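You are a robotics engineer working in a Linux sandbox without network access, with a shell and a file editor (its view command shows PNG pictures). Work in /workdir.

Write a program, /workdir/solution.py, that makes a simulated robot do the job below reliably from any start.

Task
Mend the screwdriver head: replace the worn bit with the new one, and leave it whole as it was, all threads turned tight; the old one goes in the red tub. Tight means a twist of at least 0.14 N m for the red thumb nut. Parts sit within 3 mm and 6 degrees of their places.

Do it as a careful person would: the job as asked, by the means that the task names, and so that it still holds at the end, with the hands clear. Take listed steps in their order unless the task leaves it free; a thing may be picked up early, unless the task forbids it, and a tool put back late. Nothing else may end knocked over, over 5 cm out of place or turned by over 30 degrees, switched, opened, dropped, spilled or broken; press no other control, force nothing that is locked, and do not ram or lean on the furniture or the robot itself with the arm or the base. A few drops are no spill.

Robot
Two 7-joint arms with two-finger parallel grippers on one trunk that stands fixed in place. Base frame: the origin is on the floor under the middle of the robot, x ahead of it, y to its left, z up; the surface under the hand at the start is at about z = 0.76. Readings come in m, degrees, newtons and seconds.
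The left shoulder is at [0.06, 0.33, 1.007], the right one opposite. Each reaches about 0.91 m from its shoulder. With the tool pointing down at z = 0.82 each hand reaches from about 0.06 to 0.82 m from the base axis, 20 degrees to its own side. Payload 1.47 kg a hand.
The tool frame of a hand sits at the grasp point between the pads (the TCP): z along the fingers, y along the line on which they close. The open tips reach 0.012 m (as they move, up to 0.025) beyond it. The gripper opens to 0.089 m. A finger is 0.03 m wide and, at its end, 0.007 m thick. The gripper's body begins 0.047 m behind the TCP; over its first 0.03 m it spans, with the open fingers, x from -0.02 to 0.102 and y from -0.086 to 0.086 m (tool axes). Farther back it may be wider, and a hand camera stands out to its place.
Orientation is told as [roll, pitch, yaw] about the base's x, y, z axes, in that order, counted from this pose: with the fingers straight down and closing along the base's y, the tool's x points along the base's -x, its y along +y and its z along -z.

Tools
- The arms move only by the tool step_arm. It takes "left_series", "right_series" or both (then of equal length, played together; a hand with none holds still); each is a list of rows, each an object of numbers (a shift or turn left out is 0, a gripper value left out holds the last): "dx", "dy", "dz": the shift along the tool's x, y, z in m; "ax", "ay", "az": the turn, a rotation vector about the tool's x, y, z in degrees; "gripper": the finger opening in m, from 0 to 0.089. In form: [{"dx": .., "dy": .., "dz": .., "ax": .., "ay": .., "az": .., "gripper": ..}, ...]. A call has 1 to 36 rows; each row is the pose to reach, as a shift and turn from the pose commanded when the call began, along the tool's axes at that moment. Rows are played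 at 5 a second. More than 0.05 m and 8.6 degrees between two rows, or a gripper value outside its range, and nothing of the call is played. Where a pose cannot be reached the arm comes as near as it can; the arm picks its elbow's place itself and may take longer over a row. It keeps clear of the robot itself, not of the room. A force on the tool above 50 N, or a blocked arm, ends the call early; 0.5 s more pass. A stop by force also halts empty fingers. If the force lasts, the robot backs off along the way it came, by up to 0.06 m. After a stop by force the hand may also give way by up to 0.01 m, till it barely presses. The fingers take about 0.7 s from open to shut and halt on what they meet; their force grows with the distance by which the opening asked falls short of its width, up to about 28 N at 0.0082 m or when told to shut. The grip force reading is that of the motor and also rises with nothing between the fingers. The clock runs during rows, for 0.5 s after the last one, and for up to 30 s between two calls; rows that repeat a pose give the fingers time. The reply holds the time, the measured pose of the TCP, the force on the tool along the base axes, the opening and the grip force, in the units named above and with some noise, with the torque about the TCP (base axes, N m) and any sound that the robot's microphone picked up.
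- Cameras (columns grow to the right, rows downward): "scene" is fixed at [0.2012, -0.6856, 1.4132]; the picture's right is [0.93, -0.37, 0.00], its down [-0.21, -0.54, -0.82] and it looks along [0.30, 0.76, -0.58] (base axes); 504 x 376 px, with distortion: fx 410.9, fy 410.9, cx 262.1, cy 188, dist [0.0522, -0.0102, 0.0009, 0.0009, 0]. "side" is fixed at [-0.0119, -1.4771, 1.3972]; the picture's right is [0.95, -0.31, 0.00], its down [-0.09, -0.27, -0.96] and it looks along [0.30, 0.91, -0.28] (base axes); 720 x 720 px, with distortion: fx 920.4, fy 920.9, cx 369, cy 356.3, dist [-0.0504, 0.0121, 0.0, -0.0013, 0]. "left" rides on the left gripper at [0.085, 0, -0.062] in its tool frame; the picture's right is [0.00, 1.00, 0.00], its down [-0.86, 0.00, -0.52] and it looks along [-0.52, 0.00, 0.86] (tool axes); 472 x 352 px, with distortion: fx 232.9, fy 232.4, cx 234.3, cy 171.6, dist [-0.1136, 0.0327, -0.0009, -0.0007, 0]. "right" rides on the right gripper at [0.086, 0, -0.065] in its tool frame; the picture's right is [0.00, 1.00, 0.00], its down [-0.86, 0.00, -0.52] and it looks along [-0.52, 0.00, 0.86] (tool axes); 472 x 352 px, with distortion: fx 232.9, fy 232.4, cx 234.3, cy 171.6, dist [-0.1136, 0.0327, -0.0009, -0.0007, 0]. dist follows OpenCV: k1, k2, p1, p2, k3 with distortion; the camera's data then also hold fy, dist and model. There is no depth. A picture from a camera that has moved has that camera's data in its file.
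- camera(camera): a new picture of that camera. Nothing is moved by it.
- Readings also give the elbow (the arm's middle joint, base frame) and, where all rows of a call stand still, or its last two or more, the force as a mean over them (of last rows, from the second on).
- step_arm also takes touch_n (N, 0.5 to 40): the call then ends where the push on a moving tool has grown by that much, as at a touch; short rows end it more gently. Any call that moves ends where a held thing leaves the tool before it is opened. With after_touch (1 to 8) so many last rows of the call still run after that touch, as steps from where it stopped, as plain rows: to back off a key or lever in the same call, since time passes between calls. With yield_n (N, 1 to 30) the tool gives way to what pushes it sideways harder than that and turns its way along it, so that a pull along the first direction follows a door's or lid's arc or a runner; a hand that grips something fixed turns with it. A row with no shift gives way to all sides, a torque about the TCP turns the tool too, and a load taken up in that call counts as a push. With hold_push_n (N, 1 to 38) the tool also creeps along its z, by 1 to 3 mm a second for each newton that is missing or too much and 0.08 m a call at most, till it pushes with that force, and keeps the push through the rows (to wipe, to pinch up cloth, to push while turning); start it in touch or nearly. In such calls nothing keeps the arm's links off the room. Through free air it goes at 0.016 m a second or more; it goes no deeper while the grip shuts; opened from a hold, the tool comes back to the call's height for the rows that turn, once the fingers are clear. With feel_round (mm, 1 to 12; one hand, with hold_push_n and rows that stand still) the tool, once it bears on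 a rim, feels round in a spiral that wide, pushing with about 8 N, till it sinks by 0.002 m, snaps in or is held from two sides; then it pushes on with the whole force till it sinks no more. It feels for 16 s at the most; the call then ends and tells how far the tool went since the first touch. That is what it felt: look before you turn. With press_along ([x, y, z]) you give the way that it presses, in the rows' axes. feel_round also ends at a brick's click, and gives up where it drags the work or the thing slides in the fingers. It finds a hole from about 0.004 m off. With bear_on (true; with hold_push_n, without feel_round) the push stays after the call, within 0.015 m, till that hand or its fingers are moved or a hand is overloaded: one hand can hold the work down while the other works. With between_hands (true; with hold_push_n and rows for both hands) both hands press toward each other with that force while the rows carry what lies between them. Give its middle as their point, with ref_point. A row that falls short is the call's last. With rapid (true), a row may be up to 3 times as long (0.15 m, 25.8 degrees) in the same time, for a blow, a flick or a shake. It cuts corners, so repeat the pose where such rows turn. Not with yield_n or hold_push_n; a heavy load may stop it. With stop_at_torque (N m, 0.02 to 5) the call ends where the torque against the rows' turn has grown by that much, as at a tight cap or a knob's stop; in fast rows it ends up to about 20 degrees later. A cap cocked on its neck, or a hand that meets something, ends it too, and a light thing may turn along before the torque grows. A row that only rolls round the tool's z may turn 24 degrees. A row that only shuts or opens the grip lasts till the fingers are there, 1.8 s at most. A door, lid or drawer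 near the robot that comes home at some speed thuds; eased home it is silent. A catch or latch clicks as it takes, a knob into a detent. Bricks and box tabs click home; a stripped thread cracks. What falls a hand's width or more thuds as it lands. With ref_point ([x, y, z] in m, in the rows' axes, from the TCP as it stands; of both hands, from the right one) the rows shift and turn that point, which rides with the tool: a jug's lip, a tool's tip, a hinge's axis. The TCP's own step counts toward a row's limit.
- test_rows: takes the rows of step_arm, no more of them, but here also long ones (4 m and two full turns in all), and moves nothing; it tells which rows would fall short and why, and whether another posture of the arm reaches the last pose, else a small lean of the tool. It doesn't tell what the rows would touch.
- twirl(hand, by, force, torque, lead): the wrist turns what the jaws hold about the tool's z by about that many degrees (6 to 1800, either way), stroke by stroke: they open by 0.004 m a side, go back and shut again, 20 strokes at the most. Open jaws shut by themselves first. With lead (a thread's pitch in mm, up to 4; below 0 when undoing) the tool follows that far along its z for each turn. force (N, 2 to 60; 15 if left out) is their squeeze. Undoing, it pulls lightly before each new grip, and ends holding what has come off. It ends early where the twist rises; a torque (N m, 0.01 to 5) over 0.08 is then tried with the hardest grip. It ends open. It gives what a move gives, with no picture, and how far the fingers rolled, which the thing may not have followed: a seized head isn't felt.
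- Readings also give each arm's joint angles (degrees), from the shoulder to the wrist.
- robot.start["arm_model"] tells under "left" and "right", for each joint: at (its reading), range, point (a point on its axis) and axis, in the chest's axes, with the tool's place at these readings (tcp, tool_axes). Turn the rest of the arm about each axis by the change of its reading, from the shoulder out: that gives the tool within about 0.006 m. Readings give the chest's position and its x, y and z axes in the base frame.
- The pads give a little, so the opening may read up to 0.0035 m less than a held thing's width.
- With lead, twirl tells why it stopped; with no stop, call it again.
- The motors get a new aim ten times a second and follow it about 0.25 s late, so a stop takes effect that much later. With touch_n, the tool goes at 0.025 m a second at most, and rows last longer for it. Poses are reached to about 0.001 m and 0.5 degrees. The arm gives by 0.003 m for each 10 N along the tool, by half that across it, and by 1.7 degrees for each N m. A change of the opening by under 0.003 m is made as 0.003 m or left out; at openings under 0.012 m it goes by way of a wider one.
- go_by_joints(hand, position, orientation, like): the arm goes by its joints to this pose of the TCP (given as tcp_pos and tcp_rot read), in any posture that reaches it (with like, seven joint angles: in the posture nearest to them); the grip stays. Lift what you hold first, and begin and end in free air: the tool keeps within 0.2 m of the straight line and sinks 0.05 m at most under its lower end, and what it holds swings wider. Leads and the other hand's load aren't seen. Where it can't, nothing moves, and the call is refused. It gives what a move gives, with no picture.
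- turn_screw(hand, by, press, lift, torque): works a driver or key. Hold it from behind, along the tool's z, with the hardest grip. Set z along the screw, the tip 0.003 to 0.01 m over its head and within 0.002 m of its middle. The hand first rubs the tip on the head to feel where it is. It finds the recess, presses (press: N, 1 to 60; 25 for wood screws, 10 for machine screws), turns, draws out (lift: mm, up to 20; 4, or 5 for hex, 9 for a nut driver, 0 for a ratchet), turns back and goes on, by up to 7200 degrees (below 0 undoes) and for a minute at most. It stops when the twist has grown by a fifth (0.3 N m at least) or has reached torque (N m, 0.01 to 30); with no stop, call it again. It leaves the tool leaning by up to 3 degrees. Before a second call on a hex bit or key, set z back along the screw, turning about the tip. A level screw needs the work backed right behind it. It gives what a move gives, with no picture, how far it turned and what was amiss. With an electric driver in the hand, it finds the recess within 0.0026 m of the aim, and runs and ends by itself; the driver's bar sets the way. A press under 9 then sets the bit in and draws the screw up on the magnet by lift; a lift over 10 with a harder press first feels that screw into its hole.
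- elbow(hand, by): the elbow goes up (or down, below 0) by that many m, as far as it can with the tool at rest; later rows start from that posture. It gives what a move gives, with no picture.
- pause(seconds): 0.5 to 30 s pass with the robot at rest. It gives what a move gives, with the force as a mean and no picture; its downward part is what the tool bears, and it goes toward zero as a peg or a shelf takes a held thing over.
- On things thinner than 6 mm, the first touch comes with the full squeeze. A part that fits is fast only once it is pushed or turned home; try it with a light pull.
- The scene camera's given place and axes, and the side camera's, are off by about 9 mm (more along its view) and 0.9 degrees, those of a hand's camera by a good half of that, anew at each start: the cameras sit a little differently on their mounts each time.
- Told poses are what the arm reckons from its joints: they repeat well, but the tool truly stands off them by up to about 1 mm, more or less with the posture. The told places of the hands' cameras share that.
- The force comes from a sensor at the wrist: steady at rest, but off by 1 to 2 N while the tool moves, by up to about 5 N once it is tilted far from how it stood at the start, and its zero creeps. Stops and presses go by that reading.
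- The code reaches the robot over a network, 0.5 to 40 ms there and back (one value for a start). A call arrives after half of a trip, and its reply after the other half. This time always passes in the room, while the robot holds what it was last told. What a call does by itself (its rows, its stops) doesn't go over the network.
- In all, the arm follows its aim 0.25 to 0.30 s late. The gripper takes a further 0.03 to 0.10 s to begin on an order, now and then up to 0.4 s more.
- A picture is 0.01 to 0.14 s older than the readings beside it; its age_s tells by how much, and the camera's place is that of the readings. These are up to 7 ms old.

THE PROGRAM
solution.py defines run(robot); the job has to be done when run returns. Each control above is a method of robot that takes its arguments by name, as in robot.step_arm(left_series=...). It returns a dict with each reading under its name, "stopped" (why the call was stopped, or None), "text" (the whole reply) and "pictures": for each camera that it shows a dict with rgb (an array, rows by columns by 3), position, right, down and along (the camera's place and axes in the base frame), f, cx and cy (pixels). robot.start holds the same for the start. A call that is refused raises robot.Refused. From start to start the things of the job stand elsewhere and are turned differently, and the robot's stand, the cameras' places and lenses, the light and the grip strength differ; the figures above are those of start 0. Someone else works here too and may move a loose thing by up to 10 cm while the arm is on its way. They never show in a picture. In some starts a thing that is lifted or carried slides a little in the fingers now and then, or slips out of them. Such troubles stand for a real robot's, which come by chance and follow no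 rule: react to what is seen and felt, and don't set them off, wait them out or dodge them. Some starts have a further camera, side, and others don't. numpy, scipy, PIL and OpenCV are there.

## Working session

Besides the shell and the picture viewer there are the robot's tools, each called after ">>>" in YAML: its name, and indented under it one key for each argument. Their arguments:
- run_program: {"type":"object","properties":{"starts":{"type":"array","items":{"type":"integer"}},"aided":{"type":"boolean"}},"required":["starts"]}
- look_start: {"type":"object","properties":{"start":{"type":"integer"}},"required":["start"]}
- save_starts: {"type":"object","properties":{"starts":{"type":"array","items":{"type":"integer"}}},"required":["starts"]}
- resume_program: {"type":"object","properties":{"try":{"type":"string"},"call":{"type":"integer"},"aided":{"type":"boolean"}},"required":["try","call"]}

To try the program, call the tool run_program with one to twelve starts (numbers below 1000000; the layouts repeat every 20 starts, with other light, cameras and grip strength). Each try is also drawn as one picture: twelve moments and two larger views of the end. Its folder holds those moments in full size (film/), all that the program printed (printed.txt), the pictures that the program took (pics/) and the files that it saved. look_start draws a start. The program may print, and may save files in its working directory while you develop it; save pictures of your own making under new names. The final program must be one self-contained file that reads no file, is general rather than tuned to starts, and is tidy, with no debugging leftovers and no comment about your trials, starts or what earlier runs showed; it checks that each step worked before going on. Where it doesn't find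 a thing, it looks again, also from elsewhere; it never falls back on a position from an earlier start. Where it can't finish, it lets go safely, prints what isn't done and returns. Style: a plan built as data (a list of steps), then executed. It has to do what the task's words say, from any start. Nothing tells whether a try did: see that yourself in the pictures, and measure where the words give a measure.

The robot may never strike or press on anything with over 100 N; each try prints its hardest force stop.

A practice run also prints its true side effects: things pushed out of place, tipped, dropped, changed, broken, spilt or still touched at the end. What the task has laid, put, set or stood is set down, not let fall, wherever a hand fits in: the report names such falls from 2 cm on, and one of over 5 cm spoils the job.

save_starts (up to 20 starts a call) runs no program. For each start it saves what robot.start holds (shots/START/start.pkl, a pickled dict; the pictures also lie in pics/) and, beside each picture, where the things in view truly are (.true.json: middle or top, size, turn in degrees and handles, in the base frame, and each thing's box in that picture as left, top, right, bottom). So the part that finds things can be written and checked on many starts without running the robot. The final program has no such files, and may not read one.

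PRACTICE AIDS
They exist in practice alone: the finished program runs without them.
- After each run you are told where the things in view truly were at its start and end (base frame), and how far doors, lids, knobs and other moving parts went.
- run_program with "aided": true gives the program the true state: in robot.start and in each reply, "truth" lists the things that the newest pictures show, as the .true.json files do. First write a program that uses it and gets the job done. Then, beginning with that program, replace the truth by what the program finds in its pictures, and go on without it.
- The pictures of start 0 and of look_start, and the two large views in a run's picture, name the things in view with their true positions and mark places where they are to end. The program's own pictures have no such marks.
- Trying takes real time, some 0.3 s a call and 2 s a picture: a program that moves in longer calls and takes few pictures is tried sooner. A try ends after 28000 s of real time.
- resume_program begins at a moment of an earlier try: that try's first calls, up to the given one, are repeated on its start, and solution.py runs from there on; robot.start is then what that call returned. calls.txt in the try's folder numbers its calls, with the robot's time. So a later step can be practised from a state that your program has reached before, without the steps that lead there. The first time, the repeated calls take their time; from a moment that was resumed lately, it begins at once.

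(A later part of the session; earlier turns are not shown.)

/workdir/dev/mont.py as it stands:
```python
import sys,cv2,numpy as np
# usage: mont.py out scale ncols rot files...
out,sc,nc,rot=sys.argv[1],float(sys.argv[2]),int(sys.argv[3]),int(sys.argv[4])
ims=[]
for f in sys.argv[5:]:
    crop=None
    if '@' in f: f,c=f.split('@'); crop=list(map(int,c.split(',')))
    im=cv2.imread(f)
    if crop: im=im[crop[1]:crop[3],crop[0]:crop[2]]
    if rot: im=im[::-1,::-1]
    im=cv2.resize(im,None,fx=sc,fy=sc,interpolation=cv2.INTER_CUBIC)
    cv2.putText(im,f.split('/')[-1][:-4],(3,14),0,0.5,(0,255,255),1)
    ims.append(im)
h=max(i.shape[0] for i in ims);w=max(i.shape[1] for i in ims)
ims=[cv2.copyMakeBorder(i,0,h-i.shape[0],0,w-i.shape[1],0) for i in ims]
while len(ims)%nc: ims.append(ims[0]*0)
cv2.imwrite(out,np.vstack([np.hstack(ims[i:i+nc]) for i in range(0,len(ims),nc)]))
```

>>> run_program:
  starts: [1,3,4,7,9,10,13,18]
  aided: true

```text
start 1: the program ran to its end; ended at 1351 s after 952 calls; force stops 0; side effects: head bit is still touched; picture: runs/029_start1/film.png
truly, at the start (base frame, m): service stand middle [0.568, -0.207, 0.83], turned -116.0 degrees; new bit middle [0.514, -0.379, 0.8], turned -91.0 degrees; brass barrel middle [0.568, -0.207, 0.848], turned -116.0 degrees; nose yoke middle [0.56, -0.203, 0.897], turned -116.0 degrees; red thumb nut middle [0.586, -0.171, 0.891], turned -116.0 degrees; red thumb nut middle [0.55, -0.243, 0.891], turned -116.0 degrees; head scrap top [0.472, 0.163, 0.764], turned -102.0 degrees; red tub middle [0.472, 0.163, 0.777], turned -102.0 degrees; green bit stand middle [0.514, -0.379, 0.769], turned -91.0 degrees; tape strip middle [0.629, -0.256, 0.76], turned -89.0 degrees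; round sticker middle [0.673, -0.191, 0.76], turned -18.0 degrees
truly, at the end (base frame, m): service stand middle [0.566, -0.207, 0.83], turned -117.0 degrees; new bit middle [0.566, -0.207, 0.859], turned 77.0 degrees; return spring middle [0.441, -0.046, 0.769], turned 124.0 degrees; brass barrel middle [0.411, -0.286, 0.785], turned -126.0 degrees; nose yoke middle [0.402, -0.186, 0.78], turned -49.0 degrees; black collar middle [0.519, 0.023, 0.771], turned -68.0 degrees; red thumb nut middle [0.431, -0.121, 0.766], turned -110.0 degrees; red thumb nut middle [0.516, -0.055, 0.766], turned -87.0 degrees; head scrap top [0.472, 0.163, 0.764], turned -102.0 degrees; tape strip middle [0.629, -0.256, 0.76], turned -89.0 degrees; round sticker middle [0.673, -0.191, 0.76], turned -18.0 degrees; green bit stand middle [0.513, -0.379, 0.769], turned -91.0 degrees; screwdriver head leaflet middle [0.791, -0.091, 0.893], turned -86.0 degrees; torn foam tray middle [0.728, -0.408, 0.767], turned -92.0 degrees; red tub middle [0.472, 0.163, 0.777], turned -102.0 degrees; auto-feed screwdriver middle [0.585, -0.585, 0.782], turned -138.0 degrees
truly, parts that move: separator door turns from 0 (shut) to 110 (open) degrees: 0 at the start, 0 to 0 on the way, 0 at the end; vibration dial turns from -110 (shut) to 110 (open) degrees: -0 at the start, -0 to -0 on the way, -0 at the end; screwdriver trigger turns from 0 (shut) to 3 (open) degrees: -0 at the start, -0 to -0 on the way, -0 at the end; screwdriver direction switch slides from -4 (shut) to 4 (open) mm: -4 at the start, -4 to -4 on the way, -4 at the end; tester lid turns from 0 (shut) to 105 (open) degrees: 105 at the start, 105 to 105 on the way, 105 at the end; tester power switch turns from -24 (shut) to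 24 (open) degrees: -24 at the start, -24 to -24 on the way, -24 at the end; test button slides from 0 (shut) to 2 (open) mm: -0 at the start, -0 to -0 on the way, -0 at the end
t538 yoke : the yoke is nowhere to be seen
FAILED ('take_off', 'yoke')

start 3: the program ran to its end; ended at 1745 s after 1220 calls; force stops 0; side effects: head bit is still touched; picture: runs/029_start3/film.png
truly, at the start (base frame, m): service stand middle [0.437, -0.195, 0.83], turned -82.0 degrees; new bit middle [0.428, -0.485, 0.8], turned -122.0 degrees; brass barrel middle [0.437, -0.195, 0.848], turned -82.0 degrees; nose yoke middle [0.428, -0.196, 0.897], turned -82.0 degrees; red thumb nut middle [0.431, -0.155, 0.891], turned -82.0 degrees; red thumb nut middle [0.442, -0.234, 0.891], turned -82.0 degrees; head scrap top [0.465, 0.052, 0.764], turned -77.0 degrees; red tub middle [0.465, 0.052, 0.777], turned -77.0 degrees; module holder middle [0.591, 0.197, 0.775], turned -89.0 degrees
truly, at the end (base frame, m): service stand middle [0.436, -0.196, 0.83], turned -81.0 degrees; new bit middle [0.436, -0.195, 0.859], turned 17.0 degrees; return spring middle [0.563, -0.292, 0.769], turned -108.0 degrees; brass barrel middle [0.378, -0.362, 0.785], turned -161.0 degrees; nose yoke middle [0.306, -0.033, 0.784], turned -101.0 degrees; black collar middle [0.597, -0.19, 0.771], turned -106.0 degrees; red thumb nut middle [0.552, -0.082, 0.766], turned 85.0 degrees; red thumb nut middle [0.47, -0.351, 0.766], turned -94.0 degrees; worn bit middle [0.466, 0.056, 0.767], turned -164.0 degrees; head scrap top [0.465, 0.052, 0.764], turned -77.0 degrees; round sticker middle [0.646, -0.313, 0.76], turned -22.0 degrees; tape strip middle [0.597, -0.376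, 0.76], turned -92.0 degrees; red tub middle [0.465, 0.052, 0.777], turned -77.0 degrees; green bit stand middle [0.428, -0.485, 0.769], turned -122.0 degrees; screwdriver head leaflet middle [0.788, -0.221, 0.893], turned -93.0 degrees; module holder middle [0.591, 0.197, 0.775], turned -89.0 degrees
truly, parts that move: test button slides from 0 (shut) to 2 (open) mm: -0 at the start, -0 to -0 on the way, -0 at the end; tester power switch turns from -24 (shut) to 24 (open) degrees: -24 at the start, -24 to -24 on the way, -24 at the end; separator door turns from 0 (shut) to 110 (open) degrees: 0 at the start, 0 to 0 on the way, 0 at the end; screwdriver trigger turns from 0 (shut) to 3 (open) degrees: -0 at the start, -0 to -0 on the way, -0 at the end; screwdriver direction switch slides from -4 (shut) to 4 (open) mm: -4 at the start, -4 to -4 on the way, -4 at the end
t524 yoke : the fingers did not close on the yoke
t1361 new bit : the fingers did not close on the new bit
t1474 new bit : the fingers met something on their way to the new bit
t1590 new bit : the fingers met something on their way to the new bit

start 4: the program ran to its end; ended at 1934 s after 1291 calls; force stops 0; side effects: none; picture: runs/029_start4/film.png
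truly, at the start (base frame, m): service stand middle [0.539, -0.172, 0.83], turned -138.0 degrees; new bit middle [0.579, -0.359, 0.8], turned -115.0 degrees; brass barrel middle [0.539, -0.172, 0.848], turned -138.0 degrees; nose yoke middle [0.534, -0.166, 0.897], turned -138.0 degrees; red thumb nut middle [0.569, -0.145, 0.891], turned -138.0 degrees; red thumb nut middle [0.51, -0.199, 0.891], turned -138.0 degrees; head scrap top [0.483, 0.231, 0.764], turned -53.0 degrees; red tub middle [0.483, 0.231, 0.777], turned -53.0 degrees; green bit stand middle [0.579, -0.359, 0.769], turned -115.0 degrees
truly, at the end (base frame, m): service stand middle [0.539, -0.172, 0.83], turned -138.0 degrees; new bit middle [0.596, -0.4, 0.767], turned 166.0 degrees; brass barrel middle [0.406, -0.058, 0.785], turned -110.0 degrees; nose yoke middle [0.485, -0.488, 0.784], turned -171.0 degrees; black collar middle [0.504, -0.198, 0.897], turned -114.0 degrees; red thumb nut middle [0.465, -0.316, 0.766], turned -23.0 degrees; red thumb nut middle [0.489, -0.019, 0.766], turned -115.0 degrees; head scrap top [0.483, 0.231, 0.764], turned -53.0 degrees; green bit stand middle [0.579, -0.359, 0.769], turned -115.0 degrees
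truly, parts that move: screwdriver trigger turns from 0 (shut) to 3 (open) degrees: -0 at the start, -0 to -0 on the way, -0 at the end; separator door turns from 0 (shut) to 110 (open) degrees: 0 at the start, 0 to 0 on the way, 0 at the end; screwdriver direction switch slides from -4 (shut) to 4 (open) mm: -4 at the start, -4 to -4 on the way, -4 at the end; manual feed button slides from 0 (shut) to 2 (open) mm: -0 at the start, -0 to -0 on the way, -0 at the end; change bit button slides from 0 (shut) to 2 (open) mm: -0 at the start, -0 to -0 on the way, -0 at the end; tester power switch turns from -24 (shut) to 24 (open) degrees: -24 at the start, -24 to -24 on the way, -24 at the end; test button slides from 0 (shut) to 2 (open) mm: -0 at the start, -0 to -0 on the way, -0 at the end
t1014 collar : the collar is nowhere to be seen
FAILED ('take_off', 'collar')
t1235 new bit : the fingers met something on their way to the new bit
t1350 new bit : the fingers met something on their way to the new bit
t1431 new bit : the fingers met something on their way to the new bit
t1932 new bit : it found no way there; nothing moved
FAILED ('fit', 'new bit')

start 7: the program ran to its end; ended at 1609 s after 1128 calls; force stops 0; side effects: head bit is still touched; picture: runs/029_start7/film.png
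truly, at the start (base frame, m): service stand middle [0.388, -0.143, 0.83], turned -94.0 degrees; new bit middle [0.534, -0.327, 0.8], turned -59.0 degrees; brass barrel middle [0.388, -0.143, 0.848], turned -94.0 degrees; nose yoke middle [0.38, -0.142, 0.897], turned -94.0 degrees; red thumb nut middle [0.391, -0.103, 0.891], turned -94.0 degrees; red thumb nut middle [0.385, -0.183, 0.891], turned -94.0 degrees; head scrap top [0.417, 0.201, 0.764], turned -86.0 degrees; green bit stand middle [0.534, -0.327, 0.769], turned -59.0 degrees; red tub middle [0.417, 0.201, 0.777], turned -86.0 degrees; tape strip middle [0.657, -0.227, 0.76], turned -86.0 degrees
truly, at the end (base frame, m): 
truly, parts that move: separator door turns from 0 (shut) to 110 (open) degrees: 0 at the start, 0 to 0 on the way, 0 at the end; vibration dial turns from -110 (shut) to 110 (open) degrees: -0 at the start, -0 to -0 on the way, -0 at the end; screwdriver trigger turns from 0 (shut) to 3 (open) degrees: -0 at the start, -0 to -0 on the way, -0 at the end; screwdriver direction switch slides from -4 (shut) to 4 (open) mm: -4 at the start, -4 to -4 on the way, -4 at the end; test button slides from 0 (shut) to 2 (open) mm: -0 at the start, -0 to -0 on the way, -0 at the end; tester power switch turns from -24 (shut) to 24 (open) degrees: -24 at the start, -24 to -24 on the way, -24 at the end
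t288 second nut : there is no room to take the second nut
t365 second nut : there is no room to take the second nut
t508 second nut : the second nut is nowhere to be seen
FAILED ('take_off', 'second nut')
t601 yoke : the fingers did not close on the yoke
t672 yoke : the fingers did not close on the yoke
t742 yoke : the fingers did not close on the yoke
t814 yoke : the fingers did not close on the yoke
FAILED ('take_off', 'yoke')

start 9: the program ran to its end; ended at 1272 s after 917 calls; force stops 0; side effects: head bit is still touched; picture: runs/029_start9/film.png
truly, at the start (base frame, m): service stand middle [0.512, -0.153, 0.83], turned -83.0 degrees; new bit middle [0.635, -0.27, 0.8], turned -87.0 degrees; brass barrel middle [0.512, -0.153, 0.848], turned -83.0 degrees; nose yoke middle [0.503, -0.154, 0.897], turned -83.0 degrees; red thumb nut middle [0.507, -0.114, 0.891], turned -83.0 degrees; red thumb nut middle [0.516, -0.193, 0.891], turned -83.0 degrees; head scrap top [0.503, 0.235, 0.764], turned -108.0 degrees; red tub middle [0.503, 0.235, 0.777], turned -108.0 degrees
truly, at the end (base frame, m): service stand middle [0.512, -0.153, 0.83], turned -83.0 degrees; new bit middle [0.512, -0.153, 0.859], turned -77.0 degrees; return spring middle [0.402, -0.038, 0.769], turned -56.0 degrees; brass barrel middle [0.431, -0.308, 0.785], turned -107.0 degrees; nose yoke middle [0.396, 0.092, 0.784], turned -100.0 degrees; black collar middle [0.491, -0.386, 0.771], turned -105.0 degrees; red thumb nut middle [0.569, -0.374, 0.766], turned -114.0 degrees; red thumb nut middle [0.521, -0.314, 0.766], turned -95.0 degrees; head scrap top [0.503, 0.235, 0.764], turned -108.0 degrees; green bit stand middle [0.635, -0.27, 0.769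], turned -87.0 degrees; tape strip middle [0.723, -0.176, 0.76], turned -84.0 degrees; round sticker middle [0.761, -0.107, 0.76], turned -13.0 degrees; screwdriver head leaflet middle [0.863, -0.001, 0.893], turned -87.0 degrees; torn foam tray middle [0.836, -0.319, 0.767], turned -87.0 degrees; red tub middle [0.503, 0.235, 0.777], turned -108.0 degrees; auto-feed screwdriver middle [0.709, -0.508, 0.782], turned -133.0 degrees
truly, parts that move: screwdriver direction switch slides from -4 (shut) to 4 (open) mm: -4 at the start, -4 to -4 on the way, -4 at the end; screwdriver trigger turns from 0 (shut) to 3 (open) degrees: -0 at the start, -0 to -0 on the way, -0 at the end; vibration dial turns from -110 (shut) to 110 (open) degrees: -0 at the start, -0 to -0 on the way, -0 at the end; separator door turns from 0 (shut) to 110 (open) degrees: 0 at the start, 0 to 0 on the way, 0 at the end; feeder power switch turns from -24 (shut) to 24 (open) degrees: 24 at the start, 24 to 24 on the way, 24 at the end; test button slides from 0 (shut) to 2 (open) mm: -0 at the start, -0 to -0 on the way, -0 at the end
t976 worn bit : the fingers did not close on the worn bit
t1046 worn bit : the fingers did not close on the worn bit

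start 10: the program ran to its end; ended at 994 s after 706 calls; force stops 0; side effects: head bit is still touched; picture: runs/029_start10/film.png
truly, at the start (base frame, m): service stand middle [0.478, -0.117, 0.83], turned -173.0 degrees; new bit middle [0.494, -0.348, 0.8], turned -74.0 degrees; brass barrel middle [0.478, -0.117, 0.848], turned -173.0 degrees; nose yoke middle [0.477, -0.108, 0.897], turned -173.0 degrees; red thumb nut middle [0.517, -0.112, 0.891], turned -173.0 degrees; red thumb nut middle [0.438, -0.121, 0.891], turned -173.0 degrees; head scrap top [0.618, 0.172, 0.764], turned -107.0 degrees; green bit stand middle [0.494, -0.348, 0.769], turned -74.0 degrees
truly, at the end (base frame, m): service stand middle [0.478, -0.117, 0.83], turned -173.0 degrees; new bit middle [0.478, -0.117, 0.859], turned 137.0 degrees; return spring middle [0.409, -0.261, 0.769], turned 169.0 degrees; brass barrel middle [0.628, -0.318, 0.785], turned 161.0 degrees; nose yoke middle [0.435, -0.493, 0.784], turned -175.0 degrees; black collar middle [0.426, 0.036, 0.771], turned -155.0 degrees; red thumb nut middle [0.504, 0.043, 0.766], turned -154.0 degrees; red thumb nut middle [0.586, -0.237, 0.766], turned 169.0 degrees; worn bit middle [0.616, 0.17, 0.767], turned 133.0 degrees; head scrap top [0.618, 0.172, 0.764], turned -107.0 degrees; green bit stand middle [0.494, -0.349, 0.769], turned -74.0 degrees; tape strip middle [0.683, -0.265, 0.76], turned -97.0 degrees; round sticker middle [0.737, -0.207, 0.76], turned -27.0 degrees; red tub middle [0.618, 0.172, 0.777], turned -107.0 degrees; screwdriver head leaflet middle [0.883, -0.129, 0.893], turned -98.0 degrees; torn foam tray middle [0.759, -0.43, 0.767], turned -100.0 degrees
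truly, parts that move: separator door turns from 0 (shut) to 110 (open) degrees: 0 at the start, 0 to 0 on the way, 0 at the end; screwdriver trigger turns from 0 (shut) to 3 (open) degrees: -0 at the start, -0 to -0 on the way, -0 at the end; screwdriver direction switch slides from -4 (shut) to 4 (open) mm: -4 at the start, -4 to -4 on the way, -4 at the end; manual feed button slides from 0 (shut) to 2 (open) mm: -0 at the start, -0 to -0 on the way, -0 at the end; tester power switch turns from -24 (shut) to 24 (open) degrees: -24 at the start, -24 to -24 on the way, -24 at the end; test button slides from 0 (shut) to 2 (open) mm: -0 at the start, -0 to -0 on the way, -0 at the end

start 13: the program ran to its end; ended at 1351 s after 969 calls; force stops 0; side effects: head bit is still touched; picture: runs/029_start13/film.png
truly, at the start (base frame, m): service stand middle [0.42, -0.146, 0.83], turned -126.0 degrees; new bit middle [0.481, -0.439, 0.8], turned -87.0 degrees; brass barrel middle [0.42, -0.146, 0.848], turned -126.0 degrees; nose yoke middle [0.414, -0.141, 0.897], turned -126.0 degrees; red thumb nut middle [0.444, -0.114, 0.891], turned -126.0 degrees; red thumb nut middle [0.397, -0.178, 0.891], turned -126.0 degrees; head scrap top [0.441, 0.116, 0.764], turned -85.0 degrees; red tub middle [0.441, 0.116, 0.777], turned -85.0 degrees
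truly, at the end (base frame, m): service stand middle [0.418, -0.147, 0.83], turned -126.0 degrees; new bit middle [0.417, -0.147, 0.859], turned 75.0 degrees; return spring middle [0.58, -0.166, 0.769], turned -11.0 degrees; brass barrel middle [0.563, -0.046, 0.785], turned -107.0 degrees; nose yoke middle [0.543, -0.008, 0.781], turned -146.0 degrees; black collar middle [0.339, -0.29, 0.771], turned -59.0 degrees; red thumb nut middle [0.51, -0.28, 0.766], turned -138.0 degrees; red thumb nut middle [0.414, -0.319, 0.766], turned -143.0 degrees; head scrap top [0.441, 0.116, 0.764], turned -85.0 degrees; red tub middle [0.441, 0.116, 0.777], turned -85.0 degrees; tape strip middle [0.619, -0.325, 0.76], turned -94.0 degrees; round sticker middle [0.67, -0.264, 0.76], turned -24.0 degrees; green bit stand middle [0.481, -0.439, 0.769], turned -87.0 degrees; screwdriver head leaflet middle [0.779, -0.189, 0.893], turned -91.0 degrees
truly, parts that move: separator door turns from 0 (shut) to 110 (open) degrees: 0 at the start, 0 to 0 on the way, 0 at the end; vibration dial turns from -110 (shut) to 110 (open) degrees: -0 at the start, -0 to -0 on the way, -0 at the end; screwdriver trigger turns from 0 (shut) to 3 (open) degrees: -0 at the start, -0 to -0 on the way, -0 at the end; feeder power switch turns from -24 (shut) to 24 (open) degrees: 24 at the start, 24 to 24 on the way, 24 at the end; screwdriver direction switch slides from -4 (shut) to 4 (open) mm: -4 at the start, -4 to -4 on the way, -4 at the end; tester power switch turns from -24 (shut) to 24 (open) degrees: -24 at the start, -24 to -24 on the way, -24 at the end; test button slides from 0 (shut) to 2 (open) mm: -0 at the start, -0 to -0 on the way, -0 at the end
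t382 yoke : there is no room to take the yoke
t447 yoke : the fingers met something on their way to the yoke
t515 yoke : the fingers met something on their way to the yoke
t616 yoke : the fingers met something on their way to the yoke
FAILED ('take_off', 'yoke')

start 18: the program ran to its end; ended at 1105 s after 745 calls; force stops 0; side effects: head bit is still touched; picture: runs/029_start18/film.png
truly, at the start (base frame, m): service stand middle [0.39, -0.084, 0.83], turned -32.0 degrees; new bit middle [0.565, -0.289, 0.8], turned -119.0 degrees; brass barrel middle [0.39, -0.084, 0.848], turned -32.0 degrees; nose yoke middle [0.385, -0.091, 0.897], turned -32.0 degrees; red thumb nut middle [0.356, -0.063, 0.891], turned -32.0 degrees; red thumb nut middle [0.424, -0.104, 0.891], turned -32.0 degrees; head scrap top [0.474, 0.199, 0.764], turned -56.0 degrees; red tub middle [0.474, 0.199, 0.777], turned -56.0 degrees
truly, at the end (base frame, m): service stand middle [0.39, -0.084, 0.83], turned -32.0 degrees; new bit middle [0.39, -0.084, 0.859], turned 121.0 degrees; return spring middle [0.609, -0.144, 0.769], turned -57.0 degrees; brass barrel middle [0.374, 0.092, 0.785], turned -27.0 degrees; nose yoke middle [0.405, -0.346, 0.784], turned -31.0 degrees; black collar middle [0.343, -0.237, 0.771], turned -62.0 degrees; red thumb nut middle [0.456, -0.231, 0.766], turned -15.0 degrees; red thumb nut middle [0.534, -0.155, 0.766], turned -100.0 degrees; worn bit middle [0.488, 0.18, 0.767], turned -142.0 degrees; head scrap top [0.474, 0.199, 0.764], turned -56.0 degrees; green bit stand middle [0.565, -0.289, 0.769], turned -119.0 degrees; red tub middle [0.474, 0.199, 0.777], turned -56.0 degrees; tape strip middle [0.654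, -0.21, 0.76], turned -88.0 degrees; round sticker middle [0.697, -0.144, 0.76], turned -17.0 degrees; screwdriver head leaflet middle [0.834, -0.048, 0.893], turned -89.0 degrees
truly, parts that move: separator door turns from 0 (shut) to 110 (open) degrees: 0 at the start, 0 to 0 on the way, 0 at the end; vibration dial turns from -110 (shut) to 110 (open) degrees: -0 at the start, -0 to -0 on the way, -0 at the end; feeder power switch turns from -24 (shut) to 24 (open) degrees: 24 at the start, 24 to 24 on the way, 24 at the end; screwdriver trigger turns from 0 (shut) to 3 (open) degrees: -0 at the start, -0 to -0 on the way, -0 at the end; screwdriver direction switch slides from -4 (shut) to 4 (open) mm: -4 at the start, -4 to -4 on the way, -4 at the end; test button slides from 0 (shut) to 2 (open) mm: -0 at the start, -0 to -0 on the way, -0 at the end; tester power switch turns from -24 (shut) to 24 (open) degrees: -24 at the start, -24 to -24 on the way, -24 at the end
```

```bash
cd /workdir; for s in 1 7 13 3; do echo start $s; grep -E "seen yoke|TROUBLE.*yoke|OPENED on yoke|grip yoke" runs/029_start$s/log.txt | sed -E 's/array//g; s/ e \[.*Tz//' | cut -c1-170 | head -6; grep -B2 -m1 "seen yoke" runs/029_start$s/log.txt | head -1; done; grep -B2 -m1 "seen second nut" runs/029_start7/log.txt | cut -c1-190
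```

```text
start 1
  grip yoke t352 [0.5679, -0.2072, 0.9129] [0.1, 0.0, 153.3] 0.01 w 0.016
  OPENED on yoke 1 13
  seen yoke at [ 0.3773 -0.1825] -> None true [0.402, -0.186, 0.78] -49.0 144
  seen yoke at [ 0.3773 -0.1825] -> None true [0.402, -0.186, 0.78] -49.0 144
  seen yoke at [ 0.4064 -0.1768] -> None true [0.402, -0.186, 0.78] -49.0 144
  seen yoke at [ 0.4064 -0.1768] -> None true [0.402, -0.186, 0.78] -49.0 144
  pic p043_close
start 7
  grip yoke t524 [0.3859, -0.1432, 0.9124] [-0.1, -0.2, 176.0] -0.01 w 0.016
  OPENED on yoke 7 16
  seen yoke at [ 0.408  -0.4184] -> (([ 0.412, -0.427,  0.773]), ([ 0.28, -0.96,  0.  ]), 196, np.float32(0.79)) true [0.413, -0.422, 0.776] -160.0 109
  grip yoke t601 [0.4163, -0.4415, 0.7901] [-0.4, -27.9, 106.3] 0.02 w 0.0084
  TROUBLE the fingers did not close on the yoke t601 [0.4163, -0.4415, 0.7901] [-0.4, -27.9, 106.3] 0.02 w 0.0084
  seen yoke at [ 0.4058 -0.4284] -> (([ 0.4116, -0.4265,  0.773 ]), ([ 0.41, -0.91,  0.  ]), 204, np.float32(0.79)) true [0.412, -0.422, 0.776] -160.0 109
  pic p095_close
start 13
  grip yoke t317 [0.4201, -0.1467, 0.9132] [0.0, 0.2, 144.1] 0.0 w 0.016
  OPENED on yoke 3 16
  seen yoke at [ 0.3833 -0.3154] -> (([ 0.3918, -0.3004,  0.773 ]), ([ 0.52, -0.86,  0.  ]), 211, np.float32(0.83)) true [0.394, -0.302, 0.781] -147.0 90
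  TROUBLE there is no room to take the yoke t382 [0.3836, -0.3151, 0.8503] [0.0, 0.3, 135.0] 0.0 w 0.0888
  seen yoke at [ 0.3919 -0.3053] -> (([ 0.3924, -0.2999,  0.773 ]), ([ 0.56, -0.83,  0.  ]), 214, np.float32(0.82)) true [0.394, -0.302, 0.781] -147.0 90
  TROUBLE the fingers met something on their way to the yoke t447 [0.3941, -0.3013, 0.7967] [0.1, 25.1, 124.1] -0.03 w 0.0296 stopped in row 2: TOUCH
  pic p040_close
start 3
  grip yoke t411 [0.437, -0.1947, 0.9134] [-0.1, 0.1, -171.7] 0.0 w 0.016
  OPENED on yoke 4 13
  seen yoke at [ 0.366  -0.0676] -> (([ 0.3838, -0.0746,  0.773 ]), ([ 0.96, -0.28,  0.  ]), 254, np.float32(0.87)) true [0.379, -0.075, 0.776] -106.0 109
  grip yoke t490 [0.3898, -0.0762, 0.7855] [0.0, 0.0, 164.2] 0.01 w 0.016
  seen yoke at [ 0.316  -0.0336] -> (([ 0.3153, -0.0336,  0.773 ]), ([-0.31,  0.95,  0.  ]), 18, np.float32(0.79)) true [0.317, -0.038, 0.776] 20.0 109
  grip yoke t524 [0.3111, -0.0194, 0.7913] [0.1, -28.2, -72.1] -0.03 w 0.0084
  pic p046_close
  pic p027_close
  pic p028_close
  seen second nut at [ 0.3742 -0.0512] -> (array([ 0.3695, -0.052 ,  0.766 ]), array([0., 0., 1.]), 0.0, 0.83) true [0.371, -0.051, 0.766] -79.0 0
```

```bash
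cd /workdir/runs; C=116,0,356,200; python3 ../dev/mont.py /tmp/m.png 1.3 4 0 029_start1/p043_close.png@$C 029_start1/p044_close.png@$C 029_start7/p095_close.png@$C 029_start7/p096_close.png@$C 029_start13/p040_close.png@$C 029_start13/p041_close.png@$C 029_start3/p046_close.png@$C 029_start3/p047_close.png@$C; grep -hE "seen yoke" 0[12]*/log.txt | awk '{print $NF, $(NF-2)}' | sort | uniq -c | sort -k2n | tr '\n' ';'; grep -E "seen yoke|TROUBLE.*yoke|grip yoke|down yoke" 029_start3/log.txt | sed -E 's/array//g; s/ e \[.*Tz//' | cut -c1-170 | tail -6
```

```text
     19 None None;     95 0 0.784];      1 10 0.787];      5 90 0.781];     46 91 0.786];      7 109 0.776];     16 132 0.771];     16 144 0.78];  seen yoke at [ 0.3121 -0.0334] -> (([ 0.3169, -0.036 ,  0.773 ]), ([-0.34,  0.94,  0.  ]), 20, np.float32(0.93)) true [0.317, -0.038, 0.776] 20.0 109
  grip yoke t594 [0.3122, -0.0228, 0.7896] [0.0, -28.1, -69.8] 0.01 w 0.0132
  down yoke 7.6 t607 [0.2989, -0.0304, 0.8056] [0.0, 61.9, 169.1] 0.01 w 0.0132 stopped in row 2: TOUCH
  seen yoke at [ 0.3152 -0.0335] -> (([ 0.3127, -0.033 ,  0.784 ]), ([0., 0., 1.]), -101.2, 0.0) true [0.304, -0.032, 0.784] -101.0 0
  grip yoke t628 [0.3126, -0.0331, 0.8] [0.0, 0.1, 168.7] 0.0 w 0.016
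  down yoke 0.1 t638 [0.3149, -0.034, 0.8001] [0.1, 0.1, 169.2] 0.01 w 0.016 stopped in row 2: TOUCH
```

View /tmp/m.png

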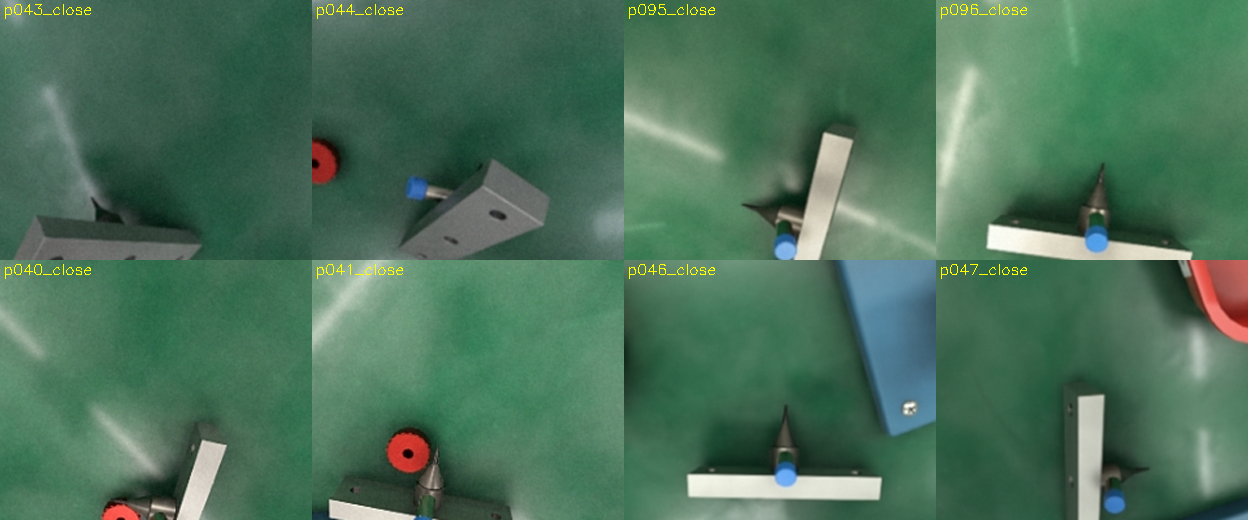

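```bash
cd /workdir/runs; for s in 3 4; do echo start $s; sed -n '/OPENED on new bit/,$p' 029_start$s/log.txt | grep -E "seen|TROUBLE" | sed -E 's/array//g; s/ e \[.*Tz//; s/seen new bit//; s/[],()[]//g; s/ +/ /g; s/the fingers//; s/on their way to the new bit//' | cut -c1-130 | head -13; done; echo 9; sed -n '/OPENED on worn bit/,/== fit/p' 029_start9/log.txt | grep -E "seen|TROUBLE" | sed -E 's/array//g; s/ e \[.*Tz//; s/seen worn bit//; s/[],()[]//g; s/ +/ /g' | cut -c1-130 | head; tail -3 029_start4/log.txt | cut -c1-200; grep -n go_by 029_start4/calls.txt | tail -2 | cut -c1-250
```

```text
start 3
 TROUBLE the part slipped in  t1237 0.436 -0.1954 0.9902 0.2 0.0 -81.8 0.01 w 0.0 heard: thud
 at 0.4283 -0.4857 -> 0.4283 -0.4857 0.8 0. 0. 1. 0.0 0.0 true 0.435 -0.327 0.763 175.0 92
 at 0.4387 -0.3222 -> 0.436 -0.3264 0.7632 0.12 0.99 0. 0.0 0.61 true 0.435 -0.327 0.763 175.0 92
 at 0.3211 0.1064 -> 0.3214 0.1077 0.7632 -0.5 0.87 0. 0.0 0.68 true 0.322 0.106 0.763 -149.0 92
 TROUBLE  did not close on the new bit t1361 0.3194 0.1108 0.7894 0.1 -28.0 -60.2 -0.01 w 0.0
 at 0.4285 -0.4855 -> 0.4285 -0.4855 0.8 0. 0. 1. 0.0 0.0 true 0.281 0.057 0.763 166.0 92
 at 0.3352 -0.0402 -> None true 0.281 0.057 0.763 166.0 92
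 at 0.3352 -0.0402 -> None true 0.281 0.057 0.763 166.0 92
 at 0.3358 -0.0633 -> None true 0.281 0.057 0.763 166.0 92
 at 0.3358 -0.0633 -> None true 0.281 0.057 0.763 166.0 92
 at 0.3971 -0.2071 -> None true 0.281 0.057 0.763 166.0 92
 at 0.3971 -0.2071 -> 0.3969 -0.2071 0.7749 0.14 -0.93 -0.35 0.0 0.56 true 0.281 0.057 0.763 166.0 92
 TROUBLE  met something  t1474 0.4035 -0.247 0.8049 -0.2 45.0 -81.7 -0.02 w 0.0176 stopped in row 2: TOUCH
start 4
 TROUBLE the part slipped in  t1158 0.5396 -0.1716 0.9901 0.1 0.1 -137.8 0.05 w 0.0 heard: thud
 at 0.5793 -0.3595 -> 0.5793 -0.3595 0.8 0. 0. 1. 0.0 0.0 true 0.596 -0.401 0.767 167.0 101
 at 0.5933 -0.403 -> 0.5968 -0.3949 0.7749 0.16 0.92 0.35 0.0 0.52 true 0.596 -0.401 0.767 167.0 101
 TROUBLE  met something  t1235 0.5975 -0.3951 0.7912 0.0 0.0 79.9 0.06 w 0.0181 stopped in row 3: TOUCH
 at 0.5793 -0.3593 -> 0.5793 -0.3593 0.8 0. 0. 1. 0.0 0.0 true 0.596 -0.401 0.767 166.0 101
 at 0.5989 -0.3809 -> None true 0.596 -0.401 0.767 166.0 101
 at 0.5989 -0.3809 -> None true 0.596 -0.401 0.767 166.0 101
 at 0.5026 -0.2636 -> None true 0.596 -0.401 0.767 166.0 101
 at 0.5026 -0.2636 -> None true 0.596 -0.401 0.767 166.0 101
 at 0.593 -0.407 -> 0.5952 -0.4016 0.7632 -0.1 -1. 0. 0.0 0.56 true 0.596 -0.401 0.767 166.0 101
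 TROUBLE  met something  t1350 0.5957 -0.4015 0.7912 -0.1 0.2 -95.5 0.06 w 0.0177 stopped in row 3: TOUCH
 at 0.5794 -0.3594 -> 0.5794 -0.3594 0.8 0. 0. 1. 0.0 0.0 true 0.596 -0.4 0.767 166.0 101
 at 0.5872 -0.4074 -> 0.5969 -0.3938 0.7749 0.16 0.92 0.35 0.0 0.51 true 0.596 -0.4 0.767 166.0 101
9
 TROUBLE the part slipped in the fingers t912 0.535 0.1536 1.0005 0.1 30.8 -67.7 -0.03 w 0.0 heard: thud
 at 0.4252 0.0764 -> None true 0.512 -0.044 0.763 -40.0 92
 at 0.4252 0.0764 -> 0.4237 0.081 0.7632 0.15 0.99 0. 0.0 0.69 true 0.512 -0.044 0.763 -40.0 92
 TROUBLE the fingers did not close on the worn bit t976 0.43 0.0801 0.7893 -0.1 25.2 171.6 0.02 w 0.0
 at 0.4238 0.0589 -> None true 0.512 -0.044 0.763 -40.0 92
 at 0.4238 0.0589 -> 0.4242 0.0777 0.7632 0.15 0.99 0. 0.0 0.63 true 0.512 -0.044 0.763 -40.0 92
 TROUBLE the fingers did not close on the worn bit t1046 0.4345 0.0767 0.7849 -0.1 0.0 171.5 -0.02 w 0.0
 at 0.5076 -0.0454 -> 0.5115 -0.043 0.7632 -0.66 -0.75 0. 0.0 0.7 true 0.512 -0.044 0.763 -40.0 92
  seen new bit at [ 0.577  -0.1514] -> None true [0.596, -0.4, 0.767] 166.0 101
  seen new bit at [ 0.577  -0.1514] -> None true [0.596, -0.4, 0.767] 166.0 101
  TROUBLE it found no way there; nothing moved t1932 [0.3802, -0.2496, 1.0796] [0.6, 0.2, -110.0] e [0.1, 0.3, -0.3] F [-0.9, -1.7, -0.6] Tz 0.05 w 0.0887
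1246:1246 1848.6 s go_by_joints
1264:1264 1887.1 s go_by_joints
```

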